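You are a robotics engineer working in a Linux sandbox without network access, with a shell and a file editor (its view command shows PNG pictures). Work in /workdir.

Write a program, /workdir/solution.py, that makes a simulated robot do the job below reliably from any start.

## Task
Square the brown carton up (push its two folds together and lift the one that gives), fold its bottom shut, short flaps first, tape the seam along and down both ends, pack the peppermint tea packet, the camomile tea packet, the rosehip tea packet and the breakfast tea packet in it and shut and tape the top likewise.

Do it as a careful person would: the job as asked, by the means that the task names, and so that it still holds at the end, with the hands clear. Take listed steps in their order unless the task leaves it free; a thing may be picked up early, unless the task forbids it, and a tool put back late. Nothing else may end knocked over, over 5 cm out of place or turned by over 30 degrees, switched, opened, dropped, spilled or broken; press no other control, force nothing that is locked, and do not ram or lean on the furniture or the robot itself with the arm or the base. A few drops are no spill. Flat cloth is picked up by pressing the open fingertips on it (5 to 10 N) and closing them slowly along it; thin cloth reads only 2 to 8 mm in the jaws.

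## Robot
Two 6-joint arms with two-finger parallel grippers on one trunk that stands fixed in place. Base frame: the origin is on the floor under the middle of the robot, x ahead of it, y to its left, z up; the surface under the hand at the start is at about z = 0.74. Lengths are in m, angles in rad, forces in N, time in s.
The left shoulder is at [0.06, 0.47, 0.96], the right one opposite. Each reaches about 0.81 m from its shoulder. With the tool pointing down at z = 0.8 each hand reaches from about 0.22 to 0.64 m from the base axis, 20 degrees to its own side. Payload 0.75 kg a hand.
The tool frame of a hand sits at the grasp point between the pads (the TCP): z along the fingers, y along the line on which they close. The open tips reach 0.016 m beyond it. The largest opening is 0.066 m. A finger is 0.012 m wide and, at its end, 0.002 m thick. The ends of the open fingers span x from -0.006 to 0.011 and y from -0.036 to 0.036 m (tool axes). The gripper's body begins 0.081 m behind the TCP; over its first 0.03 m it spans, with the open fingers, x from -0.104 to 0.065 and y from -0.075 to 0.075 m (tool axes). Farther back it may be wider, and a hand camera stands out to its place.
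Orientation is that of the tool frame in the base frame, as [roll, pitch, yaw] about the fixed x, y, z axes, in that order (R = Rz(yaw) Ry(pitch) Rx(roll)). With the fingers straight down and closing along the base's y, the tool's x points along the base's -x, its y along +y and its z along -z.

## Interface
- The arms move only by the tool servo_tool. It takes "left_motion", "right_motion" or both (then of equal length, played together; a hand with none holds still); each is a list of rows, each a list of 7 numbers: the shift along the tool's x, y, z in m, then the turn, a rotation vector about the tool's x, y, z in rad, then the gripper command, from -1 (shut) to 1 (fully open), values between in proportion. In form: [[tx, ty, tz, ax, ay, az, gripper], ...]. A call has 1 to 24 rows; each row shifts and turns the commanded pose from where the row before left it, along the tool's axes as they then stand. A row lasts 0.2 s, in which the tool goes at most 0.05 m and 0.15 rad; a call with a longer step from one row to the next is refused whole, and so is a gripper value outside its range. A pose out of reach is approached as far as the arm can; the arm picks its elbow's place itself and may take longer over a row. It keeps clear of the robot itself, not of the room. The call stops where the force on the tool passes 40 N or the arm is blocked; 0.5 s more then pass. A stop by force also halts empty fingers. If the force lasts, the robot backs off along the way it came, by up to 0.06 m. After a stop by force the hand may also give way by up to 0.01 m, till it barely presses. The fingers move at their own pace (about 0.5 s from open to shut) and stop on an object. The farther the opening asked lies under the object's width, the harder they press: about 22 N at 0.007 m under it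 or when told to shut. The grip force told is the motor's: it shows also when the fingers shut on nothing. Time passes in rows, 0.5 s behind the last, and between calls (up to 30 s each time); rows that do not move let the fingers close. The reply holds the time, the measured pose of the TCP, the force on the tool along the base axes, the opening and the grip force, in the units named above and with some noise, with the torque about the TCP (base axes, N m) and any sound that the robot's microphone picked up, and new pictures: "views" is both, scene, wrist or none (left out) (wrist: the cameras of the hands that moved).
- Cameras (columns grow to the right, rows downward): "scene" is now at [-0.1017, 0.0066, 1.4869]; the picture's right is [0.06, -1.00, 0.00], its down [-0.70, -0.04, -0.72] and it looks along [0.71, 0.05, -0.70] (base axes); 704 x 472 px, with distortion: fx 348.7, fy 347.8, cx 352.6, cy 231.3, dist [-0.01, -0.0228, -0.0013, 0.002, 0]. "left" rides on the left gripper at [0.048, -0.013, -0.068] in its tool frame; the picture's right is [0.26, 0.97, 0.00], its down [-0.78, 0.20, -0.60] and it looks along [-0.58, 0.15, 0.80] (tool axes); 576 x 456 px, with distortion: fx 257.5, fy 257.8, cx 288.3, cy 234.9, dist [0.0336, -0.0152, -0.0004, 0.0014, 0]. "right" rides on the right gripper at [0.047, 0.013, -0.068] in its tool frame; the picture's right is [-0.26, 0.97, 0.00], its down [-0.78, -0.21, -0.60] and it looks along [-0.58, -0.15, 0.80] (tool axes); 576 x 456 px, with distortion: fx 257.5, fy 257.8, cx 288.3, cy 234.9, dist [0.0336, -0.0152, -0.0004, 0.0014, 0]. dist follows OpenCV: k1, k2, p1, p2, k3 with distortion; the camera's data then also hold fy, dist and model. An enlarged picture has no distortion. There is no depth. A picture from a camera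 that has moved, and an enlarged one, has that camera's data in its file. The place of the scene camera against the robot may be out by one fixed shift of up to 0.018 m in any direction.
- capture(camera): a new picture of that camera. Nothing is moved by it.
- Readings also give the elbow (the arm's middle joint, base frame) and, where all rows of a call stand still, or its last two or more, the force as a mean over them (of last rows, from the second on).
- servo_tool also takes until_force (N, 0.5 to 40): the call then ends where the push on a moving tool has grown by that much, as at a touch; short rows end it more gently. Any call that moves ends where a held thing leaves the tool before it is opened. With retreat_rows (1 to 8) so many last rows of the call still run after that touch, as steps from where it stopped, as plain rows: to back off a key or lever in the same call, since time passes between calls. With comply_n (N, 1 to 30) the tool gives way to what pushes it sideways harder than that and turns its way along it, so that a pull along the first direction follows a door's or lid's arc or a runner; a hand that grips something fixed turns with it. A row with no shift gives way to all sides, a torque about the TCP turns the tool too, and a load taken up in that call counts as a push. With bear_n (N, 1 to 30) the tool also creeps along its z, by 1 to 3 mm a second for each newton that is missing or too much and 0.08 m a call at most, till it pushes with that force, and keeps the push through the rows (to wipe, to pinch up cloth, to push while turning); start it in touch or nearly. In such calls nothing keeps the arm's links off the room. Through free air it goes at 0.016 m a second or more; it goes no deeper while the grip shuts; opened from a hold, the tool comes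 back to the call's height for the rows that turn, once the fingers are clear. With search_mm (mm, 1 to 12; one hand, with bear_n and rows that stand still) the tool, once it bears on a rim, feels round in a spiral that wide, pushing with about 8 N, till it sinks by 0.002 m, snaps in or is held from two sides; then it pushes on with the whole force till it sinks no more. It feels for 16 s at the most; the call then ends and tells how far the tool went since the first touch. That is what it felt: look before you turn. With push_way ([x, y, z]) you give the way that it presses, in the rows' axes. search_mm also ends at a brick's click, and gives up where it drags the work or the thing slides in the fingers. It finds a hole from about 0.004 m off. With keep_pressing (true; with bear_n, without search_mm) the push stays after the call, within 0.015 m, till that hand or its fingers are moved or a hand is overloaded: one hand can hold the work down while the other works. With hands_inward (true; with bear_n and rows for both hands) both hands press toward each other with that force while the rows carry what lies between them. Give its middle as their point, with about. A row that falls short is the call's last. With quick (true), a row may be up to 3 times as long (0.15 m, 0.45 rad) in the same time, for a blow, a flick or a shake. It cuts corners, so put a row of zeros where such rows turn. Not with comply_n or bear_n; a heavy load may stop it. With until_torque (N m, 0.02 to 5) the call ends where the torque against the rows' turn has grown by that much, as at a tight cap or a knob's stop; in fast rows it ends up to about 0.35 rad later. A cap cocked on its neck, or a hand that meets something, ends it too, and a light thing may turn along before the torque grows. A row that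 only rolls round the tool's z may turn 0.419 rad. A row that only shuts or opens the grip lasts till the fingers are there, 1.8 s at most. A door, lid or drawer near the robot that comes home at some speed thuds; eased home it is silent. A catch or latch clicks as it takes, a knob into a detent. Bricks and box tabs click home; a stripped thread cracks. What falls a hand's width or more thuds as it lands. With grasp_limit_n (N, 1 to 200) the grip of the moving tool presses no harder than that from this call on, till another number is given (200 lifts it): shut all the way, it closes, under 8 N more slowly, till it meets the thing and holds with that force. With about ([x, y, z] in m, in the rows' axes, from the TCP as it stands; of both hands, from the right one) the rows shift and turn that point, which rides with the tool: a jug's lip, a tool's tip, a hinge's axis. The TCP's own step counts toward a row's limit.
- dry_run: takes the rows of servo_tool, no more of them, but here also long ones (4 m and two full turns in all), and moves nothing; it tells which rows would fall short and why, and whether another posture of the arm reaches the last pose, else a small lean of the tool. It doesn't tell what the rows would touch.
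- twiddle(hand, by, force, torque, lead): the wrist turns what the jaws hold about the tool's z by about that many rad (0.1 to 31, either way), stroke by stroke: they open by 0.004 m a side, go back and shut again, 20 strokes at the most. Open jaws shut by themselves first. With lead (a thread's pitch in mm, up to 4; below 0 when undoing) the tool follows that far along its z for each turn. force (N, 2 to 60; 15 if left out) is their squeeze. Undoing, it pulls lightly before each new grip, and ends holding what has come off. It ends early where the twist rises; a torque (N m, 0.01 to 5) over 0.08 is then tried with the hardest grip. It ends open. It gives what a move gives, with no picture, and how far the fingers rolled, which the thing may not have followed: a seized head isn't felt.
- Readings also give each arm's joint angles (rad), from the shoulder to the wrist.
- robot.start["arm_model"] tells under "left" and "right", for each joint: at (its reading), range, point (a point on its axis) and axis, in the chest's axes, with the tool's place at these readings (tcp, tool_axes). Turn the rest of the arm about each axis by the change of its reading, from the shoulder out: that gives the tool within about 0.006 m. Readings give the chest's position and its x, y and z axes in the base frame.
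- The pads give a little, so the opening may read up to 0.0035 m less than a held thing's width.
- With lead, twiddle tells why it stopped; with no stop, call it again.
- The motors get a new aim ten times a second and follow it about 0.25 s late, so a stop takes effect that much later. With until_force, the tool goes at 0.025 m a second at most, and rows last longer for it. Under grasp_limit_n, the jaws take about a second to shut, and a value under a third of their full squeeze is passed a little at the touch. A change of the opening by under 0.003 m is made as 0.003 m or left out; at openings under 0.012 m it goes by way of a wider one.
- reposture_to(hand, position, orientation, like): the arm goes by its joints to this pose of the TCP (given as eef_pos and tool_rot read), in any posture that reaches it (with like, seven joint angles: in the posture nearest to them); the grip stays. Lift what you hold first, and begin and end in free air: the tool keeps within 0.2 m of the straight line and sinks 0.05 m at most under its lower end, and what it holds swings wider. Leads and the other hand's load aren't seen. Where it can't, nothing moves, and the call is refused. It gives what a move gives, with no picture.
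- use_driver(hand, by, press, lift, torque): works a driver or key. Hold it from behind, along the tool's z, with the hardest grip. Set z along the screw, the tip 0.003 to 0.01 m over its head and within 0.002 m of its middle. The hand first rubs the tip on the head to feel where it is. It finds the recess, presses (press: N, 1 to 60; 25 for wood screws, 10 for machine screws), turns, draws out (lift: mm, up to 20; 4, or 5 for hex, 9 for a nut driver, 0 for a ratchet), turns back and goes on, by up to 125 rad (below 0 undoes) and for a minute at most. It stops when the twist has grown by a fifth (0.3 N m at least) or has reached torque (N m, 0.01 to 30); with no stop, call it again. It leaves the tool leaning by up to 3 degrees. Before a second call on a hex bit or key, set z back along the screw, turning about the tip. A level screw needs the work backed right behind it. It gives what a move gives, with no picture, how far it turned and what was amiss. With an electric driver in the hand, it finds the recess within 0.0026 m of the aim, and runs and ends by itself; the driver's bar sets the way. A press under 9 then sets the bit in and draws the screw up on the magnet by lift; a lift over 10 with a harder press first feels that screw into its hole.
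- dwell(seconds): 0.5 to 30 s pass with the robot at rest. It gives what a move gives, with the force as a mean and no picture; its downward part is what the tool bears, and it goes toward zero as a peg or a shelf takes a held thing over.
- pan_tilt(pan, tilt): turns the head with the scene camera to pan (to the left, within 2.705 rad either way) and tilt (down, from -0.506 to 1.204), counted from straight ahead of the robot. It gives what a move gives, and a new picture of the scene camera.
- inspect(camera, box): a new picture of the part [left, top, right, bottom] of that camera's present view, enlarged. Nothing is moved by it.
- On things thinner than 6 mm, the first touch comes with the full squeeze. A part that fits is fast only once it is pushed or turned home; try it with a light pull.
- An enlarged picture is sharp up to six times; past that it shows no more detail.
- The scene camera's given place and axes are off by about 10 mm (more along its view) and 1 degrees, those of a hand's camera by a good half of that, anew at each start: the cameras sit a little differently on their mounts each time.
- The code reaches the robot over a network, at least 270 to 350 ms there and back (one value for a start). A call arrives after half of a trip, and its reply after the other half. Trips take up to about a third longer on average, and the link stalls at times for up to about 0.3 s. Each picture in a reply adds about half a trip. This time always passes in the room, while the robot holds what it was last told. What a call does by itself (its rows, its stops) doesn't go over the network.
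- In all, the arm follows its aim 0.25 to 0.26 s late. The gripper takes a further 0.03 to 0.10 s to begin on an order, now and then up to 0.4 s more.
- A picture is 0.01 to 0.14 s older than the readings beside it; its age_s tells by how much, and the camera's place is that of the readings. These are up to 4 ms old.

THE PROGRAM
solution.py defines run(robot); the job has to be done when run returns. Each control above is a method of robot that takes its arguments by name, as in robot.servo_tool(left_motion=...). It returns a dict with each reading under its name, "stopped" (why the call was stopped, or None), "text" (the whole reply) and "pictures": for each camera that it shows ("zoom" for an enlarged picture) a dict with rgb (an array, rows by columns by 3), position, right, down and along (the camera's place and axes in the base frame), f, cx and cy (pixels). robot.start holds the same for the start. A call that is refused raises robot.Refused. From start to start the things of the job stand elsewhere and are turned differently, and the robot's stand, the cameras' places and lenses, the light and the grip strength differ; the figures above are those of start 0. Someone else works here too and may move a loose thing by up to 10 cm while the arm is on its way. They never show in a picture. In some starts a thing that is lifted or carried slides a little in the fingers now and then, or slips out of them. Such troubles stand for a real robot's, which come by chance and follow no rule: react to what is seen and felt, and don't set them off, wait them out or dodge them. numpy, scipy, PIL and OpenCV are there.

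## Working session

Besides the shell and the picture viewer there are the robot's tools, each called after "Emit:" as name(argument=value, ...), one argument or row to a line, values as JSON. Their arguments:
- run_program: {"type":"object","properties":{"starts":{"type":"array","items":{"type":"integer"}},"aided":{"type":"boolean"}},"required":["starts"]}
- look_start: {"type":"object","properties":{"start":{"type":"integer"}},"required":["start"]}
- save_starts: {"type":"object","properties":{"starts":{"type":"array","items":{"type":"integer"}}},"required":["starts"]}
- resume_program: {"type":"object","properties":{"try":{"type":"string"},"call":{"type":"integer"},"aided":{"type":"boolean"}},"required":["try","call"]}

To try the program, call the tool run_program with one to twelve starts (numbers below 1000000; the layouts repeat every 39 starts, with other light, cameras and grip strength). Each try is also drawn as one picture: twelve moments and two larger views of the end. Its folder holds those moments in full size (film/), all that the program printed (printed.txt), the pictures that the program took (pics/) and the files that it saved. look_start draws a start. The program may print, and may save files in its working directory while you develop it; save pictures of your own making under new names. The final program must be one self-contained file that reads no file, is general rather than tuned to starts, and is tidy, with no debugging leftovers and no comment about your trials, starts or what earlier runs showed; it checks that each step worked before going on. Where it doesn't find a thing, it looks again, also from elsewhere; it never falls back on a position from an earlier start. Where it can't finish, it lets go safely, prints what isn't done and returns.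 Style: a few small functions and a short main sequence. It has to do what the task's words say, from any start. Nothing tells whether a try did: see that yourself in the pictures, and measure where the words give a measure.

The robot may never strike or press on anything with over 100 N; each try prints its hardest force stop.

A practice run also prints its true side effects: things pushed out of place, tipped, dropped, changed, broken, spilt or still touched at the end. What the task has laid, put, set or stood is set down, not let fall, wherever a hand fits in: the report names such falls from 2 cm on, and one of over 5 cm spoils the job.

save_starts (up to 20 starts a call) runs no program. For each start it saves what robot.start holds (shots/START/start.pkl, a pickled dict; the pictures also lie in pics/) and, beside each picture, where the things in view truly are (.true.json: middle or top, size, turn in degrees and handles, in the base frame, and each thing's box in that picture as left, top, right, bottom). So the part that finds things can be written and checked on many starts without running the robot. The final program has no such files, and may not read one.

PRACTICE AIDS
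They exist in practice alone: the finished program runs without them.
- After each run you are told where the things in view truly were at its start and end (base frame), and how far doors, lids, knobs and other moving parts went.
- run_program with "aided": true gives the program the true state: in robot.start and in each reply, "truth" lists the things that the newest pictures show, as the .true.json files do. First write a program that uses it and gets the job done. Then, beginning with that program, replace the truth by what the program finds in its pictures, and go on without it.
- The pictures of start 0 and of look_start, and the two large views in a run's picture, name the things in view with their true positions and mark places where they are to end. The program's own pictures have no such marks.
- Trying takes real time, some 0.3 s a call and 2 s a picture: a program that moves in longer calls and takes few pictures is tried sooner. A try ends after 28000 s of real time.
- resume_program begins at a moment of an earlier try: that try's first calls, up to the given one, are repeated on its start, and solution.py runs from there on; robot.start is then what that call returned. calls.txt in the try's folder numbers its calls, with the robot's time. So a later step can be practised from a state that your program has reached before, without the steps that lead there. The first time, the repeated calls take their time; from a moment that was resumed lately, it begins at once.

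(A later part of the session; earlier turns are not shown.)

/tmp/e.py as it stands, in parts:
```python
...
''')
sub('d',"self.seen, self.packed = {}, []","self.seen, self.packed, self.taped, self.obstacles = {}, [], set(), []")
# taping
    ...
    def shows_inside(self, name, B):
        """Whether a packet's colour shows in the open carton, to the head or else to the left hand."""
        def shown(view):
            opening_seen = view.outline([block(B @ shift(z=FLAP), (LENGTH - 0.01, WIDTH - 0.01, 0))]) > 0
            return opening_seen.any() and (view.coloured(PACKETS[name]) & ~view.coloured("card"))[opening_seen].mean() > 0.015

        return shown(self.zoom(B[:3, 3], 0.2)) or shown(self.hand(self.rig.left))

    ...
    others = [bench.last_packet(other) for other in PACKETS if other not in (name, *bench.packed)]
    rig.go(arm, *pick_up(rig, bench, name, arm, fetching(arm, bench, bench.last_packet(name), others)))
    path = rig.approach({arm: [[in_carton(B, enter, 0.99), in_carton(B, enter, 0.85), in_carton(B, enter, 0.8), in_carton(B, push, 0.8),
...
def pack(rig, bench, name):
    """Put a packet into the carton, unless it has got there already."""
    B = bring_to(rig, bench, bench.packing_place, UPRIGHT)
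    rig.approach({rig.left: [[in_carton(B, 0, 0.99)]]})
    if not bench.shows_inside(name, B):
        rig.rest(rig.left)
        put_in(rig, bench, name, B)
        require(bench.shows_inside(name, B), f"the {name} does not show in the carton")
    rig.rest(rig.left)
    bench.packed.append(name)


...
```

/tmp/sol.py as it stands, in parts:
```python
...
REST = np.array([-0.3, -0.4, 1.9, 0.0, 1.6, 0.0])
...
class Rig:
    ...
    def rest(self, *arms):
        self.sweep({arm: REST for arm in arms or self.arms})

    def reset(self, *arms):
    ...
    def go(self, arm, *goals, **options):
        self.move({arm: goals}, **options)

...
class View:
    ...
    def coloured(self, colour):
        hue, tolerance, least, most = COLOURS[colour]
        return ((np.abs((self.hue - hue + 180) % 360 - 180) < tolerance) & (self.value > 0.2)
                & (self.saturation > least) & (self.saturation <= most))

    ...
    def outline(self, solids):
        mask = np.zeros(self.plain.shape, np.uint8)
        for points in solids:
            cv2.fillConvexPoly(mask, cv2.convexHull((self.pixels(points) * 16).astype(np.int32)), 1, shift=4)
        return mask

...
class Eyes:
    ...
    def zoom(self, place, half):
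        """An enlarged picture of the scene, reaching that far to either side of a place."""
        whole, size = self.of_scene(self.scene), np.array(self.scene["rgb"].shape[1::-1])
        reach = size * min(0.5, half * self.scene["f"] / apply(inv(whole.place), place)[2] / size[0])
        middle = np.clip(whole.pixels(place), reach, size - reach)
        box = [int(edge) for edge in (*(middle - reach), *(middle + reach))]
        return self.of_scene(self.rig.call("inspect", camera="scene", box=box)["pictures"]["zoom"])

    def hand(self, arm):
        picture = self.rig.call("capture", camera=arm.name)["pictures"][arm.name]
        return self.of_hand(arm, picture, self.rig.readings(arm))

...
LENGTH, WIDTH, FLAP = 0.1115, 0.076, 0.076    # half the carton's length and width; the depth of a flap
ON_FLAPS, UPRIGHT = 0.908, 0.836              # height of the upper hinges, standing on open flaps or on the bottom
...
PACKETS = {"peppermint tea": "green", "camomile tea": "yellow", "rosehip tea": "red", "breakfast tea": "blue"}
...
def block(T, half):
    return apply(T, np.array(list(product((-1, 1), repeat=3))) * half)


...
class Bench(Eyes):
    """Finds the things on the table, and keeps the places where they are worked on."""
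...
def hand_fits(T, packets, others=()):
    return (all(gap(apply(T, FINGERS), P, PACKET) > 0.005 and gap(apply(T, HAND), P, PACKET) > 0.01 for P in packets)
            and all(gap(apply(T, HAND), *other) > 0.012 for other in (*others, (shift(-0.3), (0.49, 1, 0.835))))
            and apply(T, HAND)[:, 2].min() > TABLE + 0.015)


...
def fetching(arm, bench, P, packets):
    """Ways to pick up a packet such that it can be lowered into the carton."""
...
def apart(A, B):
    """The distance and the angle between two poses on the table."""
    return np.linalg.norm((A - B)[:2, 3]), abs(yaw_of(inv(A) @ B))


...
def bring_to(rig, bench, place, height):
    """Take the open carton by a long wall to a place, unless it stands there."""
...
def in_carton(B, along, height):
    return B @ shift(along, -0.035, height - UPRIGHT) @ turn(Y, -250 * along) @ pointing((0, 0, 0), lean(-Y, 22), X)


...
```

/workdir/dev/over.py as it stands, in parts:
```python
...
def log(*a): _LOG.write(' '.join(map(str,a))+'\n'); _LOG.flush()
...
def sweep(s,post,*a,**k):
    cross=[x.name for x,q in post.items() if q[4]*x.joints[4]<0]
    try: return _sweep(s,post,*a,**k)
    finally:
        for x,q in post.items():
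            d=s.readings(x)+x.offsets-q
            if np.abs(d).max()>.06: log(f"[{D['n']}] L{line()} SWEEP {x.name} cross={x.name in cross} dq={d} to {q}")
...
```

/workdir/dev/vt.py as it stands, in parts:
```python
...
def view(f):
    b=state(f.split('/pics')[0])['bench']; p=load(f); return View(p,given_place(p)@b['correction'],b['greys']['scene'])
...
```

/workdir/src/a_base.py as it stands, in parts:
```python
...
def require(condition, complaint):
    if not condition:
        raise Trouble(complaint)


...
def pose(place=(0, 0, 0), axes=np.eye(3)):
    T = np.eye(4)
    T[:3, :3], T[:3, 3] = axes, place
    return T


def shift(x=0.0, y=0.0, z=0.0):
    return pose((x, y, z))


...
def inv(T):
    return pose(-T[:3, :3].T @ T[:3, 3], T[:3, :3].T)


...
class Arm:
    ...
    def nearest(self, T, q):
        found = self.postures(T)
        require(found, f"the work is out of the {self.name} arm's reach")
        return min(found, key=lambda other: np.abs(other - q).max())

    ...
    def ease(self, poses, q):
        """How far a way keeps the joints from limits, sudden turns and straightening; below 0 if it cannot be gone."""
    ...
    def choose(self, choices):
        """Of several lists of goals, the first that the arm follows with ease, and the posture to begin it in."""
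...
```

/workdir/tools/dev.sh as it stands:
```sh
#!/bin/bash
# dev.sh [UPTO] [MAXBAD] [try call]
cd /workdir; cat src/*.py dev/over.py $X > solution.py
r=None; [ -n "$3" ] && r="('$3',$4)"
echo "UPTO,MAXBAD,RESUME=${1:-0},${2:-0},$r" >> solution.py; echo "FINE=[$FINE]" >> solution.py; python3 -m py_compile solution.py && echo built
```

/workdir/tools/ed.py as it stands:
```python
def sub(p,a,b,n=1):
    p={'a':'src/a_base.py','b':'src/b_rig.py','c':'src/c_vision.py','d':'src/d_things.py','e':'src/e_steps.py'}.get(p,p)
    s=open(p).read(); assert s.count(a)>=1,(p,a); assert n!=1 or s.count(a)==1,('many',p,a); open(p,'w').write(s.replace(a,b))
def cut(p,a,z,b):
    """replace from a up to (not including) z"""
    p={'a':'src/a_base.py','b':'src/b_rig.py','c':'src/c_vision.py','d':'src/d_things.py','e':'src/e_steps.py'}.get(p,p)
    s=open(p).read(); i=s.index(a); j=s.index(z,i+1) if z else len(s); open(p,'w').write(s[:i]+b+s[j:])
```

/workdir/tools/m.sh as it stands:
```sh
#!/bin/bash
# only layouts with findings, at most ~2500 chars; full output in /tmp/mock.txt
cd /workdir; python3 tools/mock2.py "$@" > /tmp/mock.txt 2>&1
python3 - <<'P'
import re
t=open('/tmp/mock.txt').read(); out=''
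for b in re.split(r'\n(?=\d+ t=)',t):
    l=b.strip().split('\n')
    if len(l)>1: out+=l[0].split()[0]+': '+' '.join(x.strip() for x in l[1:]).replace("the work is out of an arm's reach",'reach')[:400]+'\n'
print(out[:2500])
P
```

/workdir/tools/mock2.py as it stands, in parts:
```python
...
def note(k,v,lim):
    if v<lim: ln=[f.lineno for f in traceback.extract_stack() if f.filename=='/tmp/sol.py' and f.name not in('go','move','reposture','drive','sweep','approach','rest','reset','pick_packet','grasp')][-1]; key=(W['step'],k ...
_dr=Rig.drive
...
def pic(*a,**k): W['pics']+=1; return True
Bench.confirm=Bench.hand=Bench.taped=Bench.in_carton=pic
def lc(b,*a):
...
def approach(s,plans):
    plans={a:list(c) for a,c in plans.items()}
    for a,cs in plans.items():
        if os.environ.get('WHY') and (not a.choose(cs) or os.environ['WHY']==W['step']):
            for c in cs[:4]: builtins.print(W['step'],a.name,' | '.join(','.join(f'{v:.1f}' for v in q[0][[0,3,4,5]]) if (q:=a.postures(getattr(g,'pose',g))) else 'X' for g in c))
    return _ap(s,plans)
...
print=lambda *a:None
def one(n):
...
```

```bash
cd /workdir && sed -i "2d" /tmp/e.py && sed -i "2s/sub('b'/sub('a'/" /tmp/e.py && cat >> /tmp/e.py <<'EOF'
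sub('d','(view.coloured(PACKETS[name]) & ~view.coloured("card"))[opening_seen]','view.coloured(PACKETS[name])[mouth]')
sub('d','opening_seen','mouth',0)
cut('e','''    """Put a packet into the carton, unless''',"    rig.rest(rig.left)\n    bench.packed",'''    """Put a packet into the carton, unless an attempt that was broken off has got it there."""
    B = bring_to(rig, bench, bench.packing_place, UPRIGHT)
    if name in bench.lifted:
        rig.approach({rig.left: [[in_carton(B, 0, 0.99)]]})
    if name not in bench.lifted or not bench.shows_inside(name, B):
        rig.rest(rig.left)
        put_in(rig, bench, name, B)
        require(bench.shows_inside(name, B), f"the {name} does not show in the carton")
''')
sub('e',"    rig.go(arm, *pick_up(rig, bench, name, arm, fetching(","    bench.lifted.add(name)\n    rig.go(arm, *pick_up(rig, bench, name, arm, fetching(")
sub('d',"self.seen, self.packed, self.taped, self.obstacles = {}, [], set(), []","self.seen, self.obstacles, self.lifted, self.packed, self.taped = {}, [], set(), [], set()")
sub('b',"""        self.sweep({arm: REST for arm in arms or self.arms})
""","""        busy = [arm for arm in arms or self.arms if not np.allclose(arm.joints, REST)]
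        if busy:
            self.sweep(dict.fromkeys(busy, REST))
""")
sub('tools/mock2.py',"Bench.confirm=Bench.hand=Bench.taped=Bench.in_carton=pic","Bench.confirm=Bench.hand=Bench.shows_tape=Bench.shows_inside=pic")
sub('tools/mock2.py',"'pick_packet'","'pick_up'")
EOF
python3 /tmp/e.py && cat >> dev/over.py <<'EOF'
_si=Bench.shows_inside
def si(s,name,B):
    out=[]
    for i,v in enumerate((s.zoom(B[:3,3],.2),s.hand(s.rig.left))):
        m=v.outline([block(B@shift(z=FLAP),(LENGTH-.01,WIDTH-.01,0))])>0; out.append(' '.join(f'{c[0]}{v.coloured(c)[m].mean()*100:.1f}' for c in PACKETS.values()))
    r=_si(s,name,B); log(f"[{D['n']}] inside {name} {r}",out); return r
Bench.shows_inside=si
def st(s,h,old=Bench.shows_tape):
    remap=cv2.remap
    def spy(im,p,*a):
        c=remap(im,p,*a)
        if c.shape==(12,4,3): log('tape diffs',(np.abs(c[:,:2].sum(1)/c[:,2:].sum(1)-1).max(1)*100).round())
        return c
    cv2.remap=spy
    try: return old(s,h)
    finally: cv2.remap=remap
Bench.shows_tape=st
EOF
tools/m.sh
```

```text
32: FAIL lay_ready () the work is out of the left arm's reach [941, 910, 329, 336, 368, 182, 26] ep, rig, bench, *arguments) File "/workdir/tools/mock2.py", line 86, in persist try: return (calibrate if step.__name__=='calibrate' else step)(*a) File "/tmp/sol.py", line 968, in square_up flat = lay_ready(rig, bench) File "/tmp/sol.py", line 941, in lay_ready make_room(rig, bench, zones + [(F @ middle, 
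```

```bash
cd /workdir && sed -n 70,110p tools/mock2.py | cut -c1-260; cat tools/m.sh; grep "^32" /tmp/mock.txt | cut -c1-400
```

```text
        if os.environ.get('WHY') and (not a.choose(cs) or os.environ['WHY']==W['step']):
            for c in cs[:4]: builtins.print(W['step'],a.name,' | '.join(','.join(f'{v:.1f}' for v in q[0][[0,3,4,5]]) if (q:=a.postures(getattr(g,'pose',g))) else 'X' for g in c))
    return _ap(s,plans)
Rig.approach=approach
_sg=slide_gun
def slide_gun(rig,b,s,e):
    old=W['step']; W['step']='take_gun'; _sg(rig,b,s,e); W['step']=old; W['G']=e; W['log'].append('gun%+.2f,%+.0f'%((e-s)[0,3],yaw_of(inv(s)@e)))
_rp=Rig.reposture
def rp(s,a,q):
    if q[4]*a.joints[4]<0: W['log'].append('x'+a.name[0]+W['step'][:4])
    return _rp(s,a,q)
Rig.reposture=rp
class Done(Exception): pass
def persist(rig,arms,step,*a):
    if step.__name__==UPTO: raise Done
    old=W['step']; W['step']=step.__name__
    try: return (calibrate if step.__name__=='calibrate' else step)(*a)
    except Trouble as e:
        W['log'].append(f"\n   FAIL {step.__name__} {a[2:]} {e} {[f.lineno for f in traceback.extract_tb(e.__traceback__)][1:]}")
        for x in rig.arms: x.joints=REST.copy(); x.aim=x.nominal(REST); x.frame=TIPS; x.load=EMPTY; x.push=np.zeros(3); x.grip=OPEN
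        if step.__name__ in('stand_up','turn_over'): W['at']=a[1].station if step.__name__=='stand_up' else a[1].packing_place
        W['nl']=2*(step.__name__!='lay_ready')
    finally: W['step']=old
print=lambda *a:None
def one(n):
    L=LAY[n]; T=L['T']; tp=lambda k,z:standing(*T[k]['centre'][:2],T[k]['yaw'],z); t0=time.time()
    W.clear(); W.update(bad={},log=[],held=None,box=None,shut=False,pics=0,cross=0,step='',table=L['table'],P={k:tp(k+' packet',.759) for k in PACKETS},
      flat=tp('brown carton',TABLE) if 'brown carton' in T else L['carton'],G=tp('red tape gun',GUN_LEVEL) if 'red tape gun' in T else L.get('gun',standing(*GUNS.get(n,(0,0,0)),GUN_LEVEL)),
      leaf=tp('leaflet',TABLE)@turn(Z,90)@shift(-.0965)@turn(Y,29) if 'leaflet' in T else None)
    f=Fake(n)
    try: run(f)
    except Done: pass
    except Exception: W['log'].append(''.join(l for l in traceback.format_exc().splitlines(True) if '^^' not in l)[-700:])
    return f"{n} t={f.t:.0f} pics={W['pics']} x={W['cross']} cpu={time.time()-t0:.0f} "+' '.join(W['log'])+'\n   '*bool(W['bad'])+' '.join(f'{s[:7]}:{k}={v}@{l}' for (s,k),(v,l) in W['bad'].items())
if __name__=='__main__':
    from multiprocessing import Pool
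    with Pool(2) as p:
        for r in p.imap(one,list(map(int,sys.argv[1:])) or range(39)): builtins.print(r,flush=True)
#!/bin/bash
# only layouts with findings, at most ~2500 chars; full output in /tmp/mock.txt
cd /workdir; python3 tools/mock2.py "$@" > /tmp/mock.txt 2>&1
python3 - <<'P'
import re
t=open('/tmp/mock.txt').read(); out=''
for b in re.split(r'\n(?=\d+ t=)',t):
    l=b.strip().split('\n')
    if len(l)>1: out+=l[0].split()[0]+': '+' '.join(x.strip() for x in l[1:]).replace("the work is out of an arm's reach",'reach')[:400]+'\n'
print(out[:2500])
P
32 t=99 pics=22 x=0 cpu=2 cam>(0.32,0.31)t0 ros>(0.32,0.19)t24 breR>(0.34,0.08)t25 
```

```bash
cd /workdir && cat > /tmp/d.py <<'EOF'
import sys; sys.argv=['x']; src=open('/workdir/tools/mock2.py').read().split("if __name__")[0]; exec(src)
_pu=pick_up
def pick_up(rig,bench,name,arm,ways,*a):
    ways=list(ways); c=arm.choose(ways); q=c[1]
    if name.startswith(('bre','pep')):
        builtins.print(name,arm.name,'ease',round(arm.ease([g.pose for g in c[0]],q),3))
        for g in c[0]: q=arm.nearest(g.pose,q); builtins.print('  ',g.pose[:3,3].round(3),q.round(2))
    return _pu(rig,bench,name,arm,ways,*a)
UPTO='square_up'; one(32)
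EOF
python3 /tmp/d.py
```

```text
breakfast tea right ease 0.202
   [ 0.555 -0.124  0.854] [ 0.63  0.67  1.27 -0.06  0.77  0.14]
   [ 0.591 -0.102  0.763] [ 0.62  0.97  1.02 -0.06  0.72  0.13]
   [ 0.591 -0.102  0.818] [ 0.62  0.88  1.   -0.05  0.83  0.12]
   [0.335 0.05  0.818] [ 1.    0.71  1.32  0.34  0.76 -0.78]
   [0.335 0.05  0.775] [ 1.    0.79  1.34  0.37  0.67 -0.82]
   [0.335 0.05  0.763] [ 1.    0.81  1.34  0.39  0.65 -0.84]
   [0.335 0.008 0.854] [ 0.95  0.55  1.49  0.36  0.77 -0.84]
breakfast tea left ease 0.448
   [0.335 0.075 0.863] [ 0.96  0.53  1.42 -0.    1.19  2.53]
   [0.335 0.075 0.763] [ 0.96  0.69  1.5  -0.    0.95  2.53]
   [0.335 0.075 0.818] [ 0.96  0.59  1.47 -0.    1.08  2.53]
   [0.455 0.175 0.818] [ 0.64  0.63  1.41 -0.    1.11 -0.93]
   [0.455 0.175 0.775] [ 0.64  0.7   1.43 -0.    1.01 -0.93]
   [0.455 0.175 0.763] [ 0.64  0.72  1.43 -0.    0.98 -0.93]
   [0.455 0.175 0.863] [ 0.64  0.57  1.35 -0.    1.22 -0.93]
```

```bash
cd /workdir && python3 - <<'EOF'
exec(open('tools/ed.py').read())
sub('e',"for T in grips if hand_fits(S @ inv(P) @ T, packets, bench.obstacles)]","for T in grips if apart(P, S)[1] < 170 and hand_fits(S @ inv(P) @ T, packets, bench.obstacles)]")
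EOF
tools/m.sh 32 0; tools/dev.sh 0 7
```

```text
built
```

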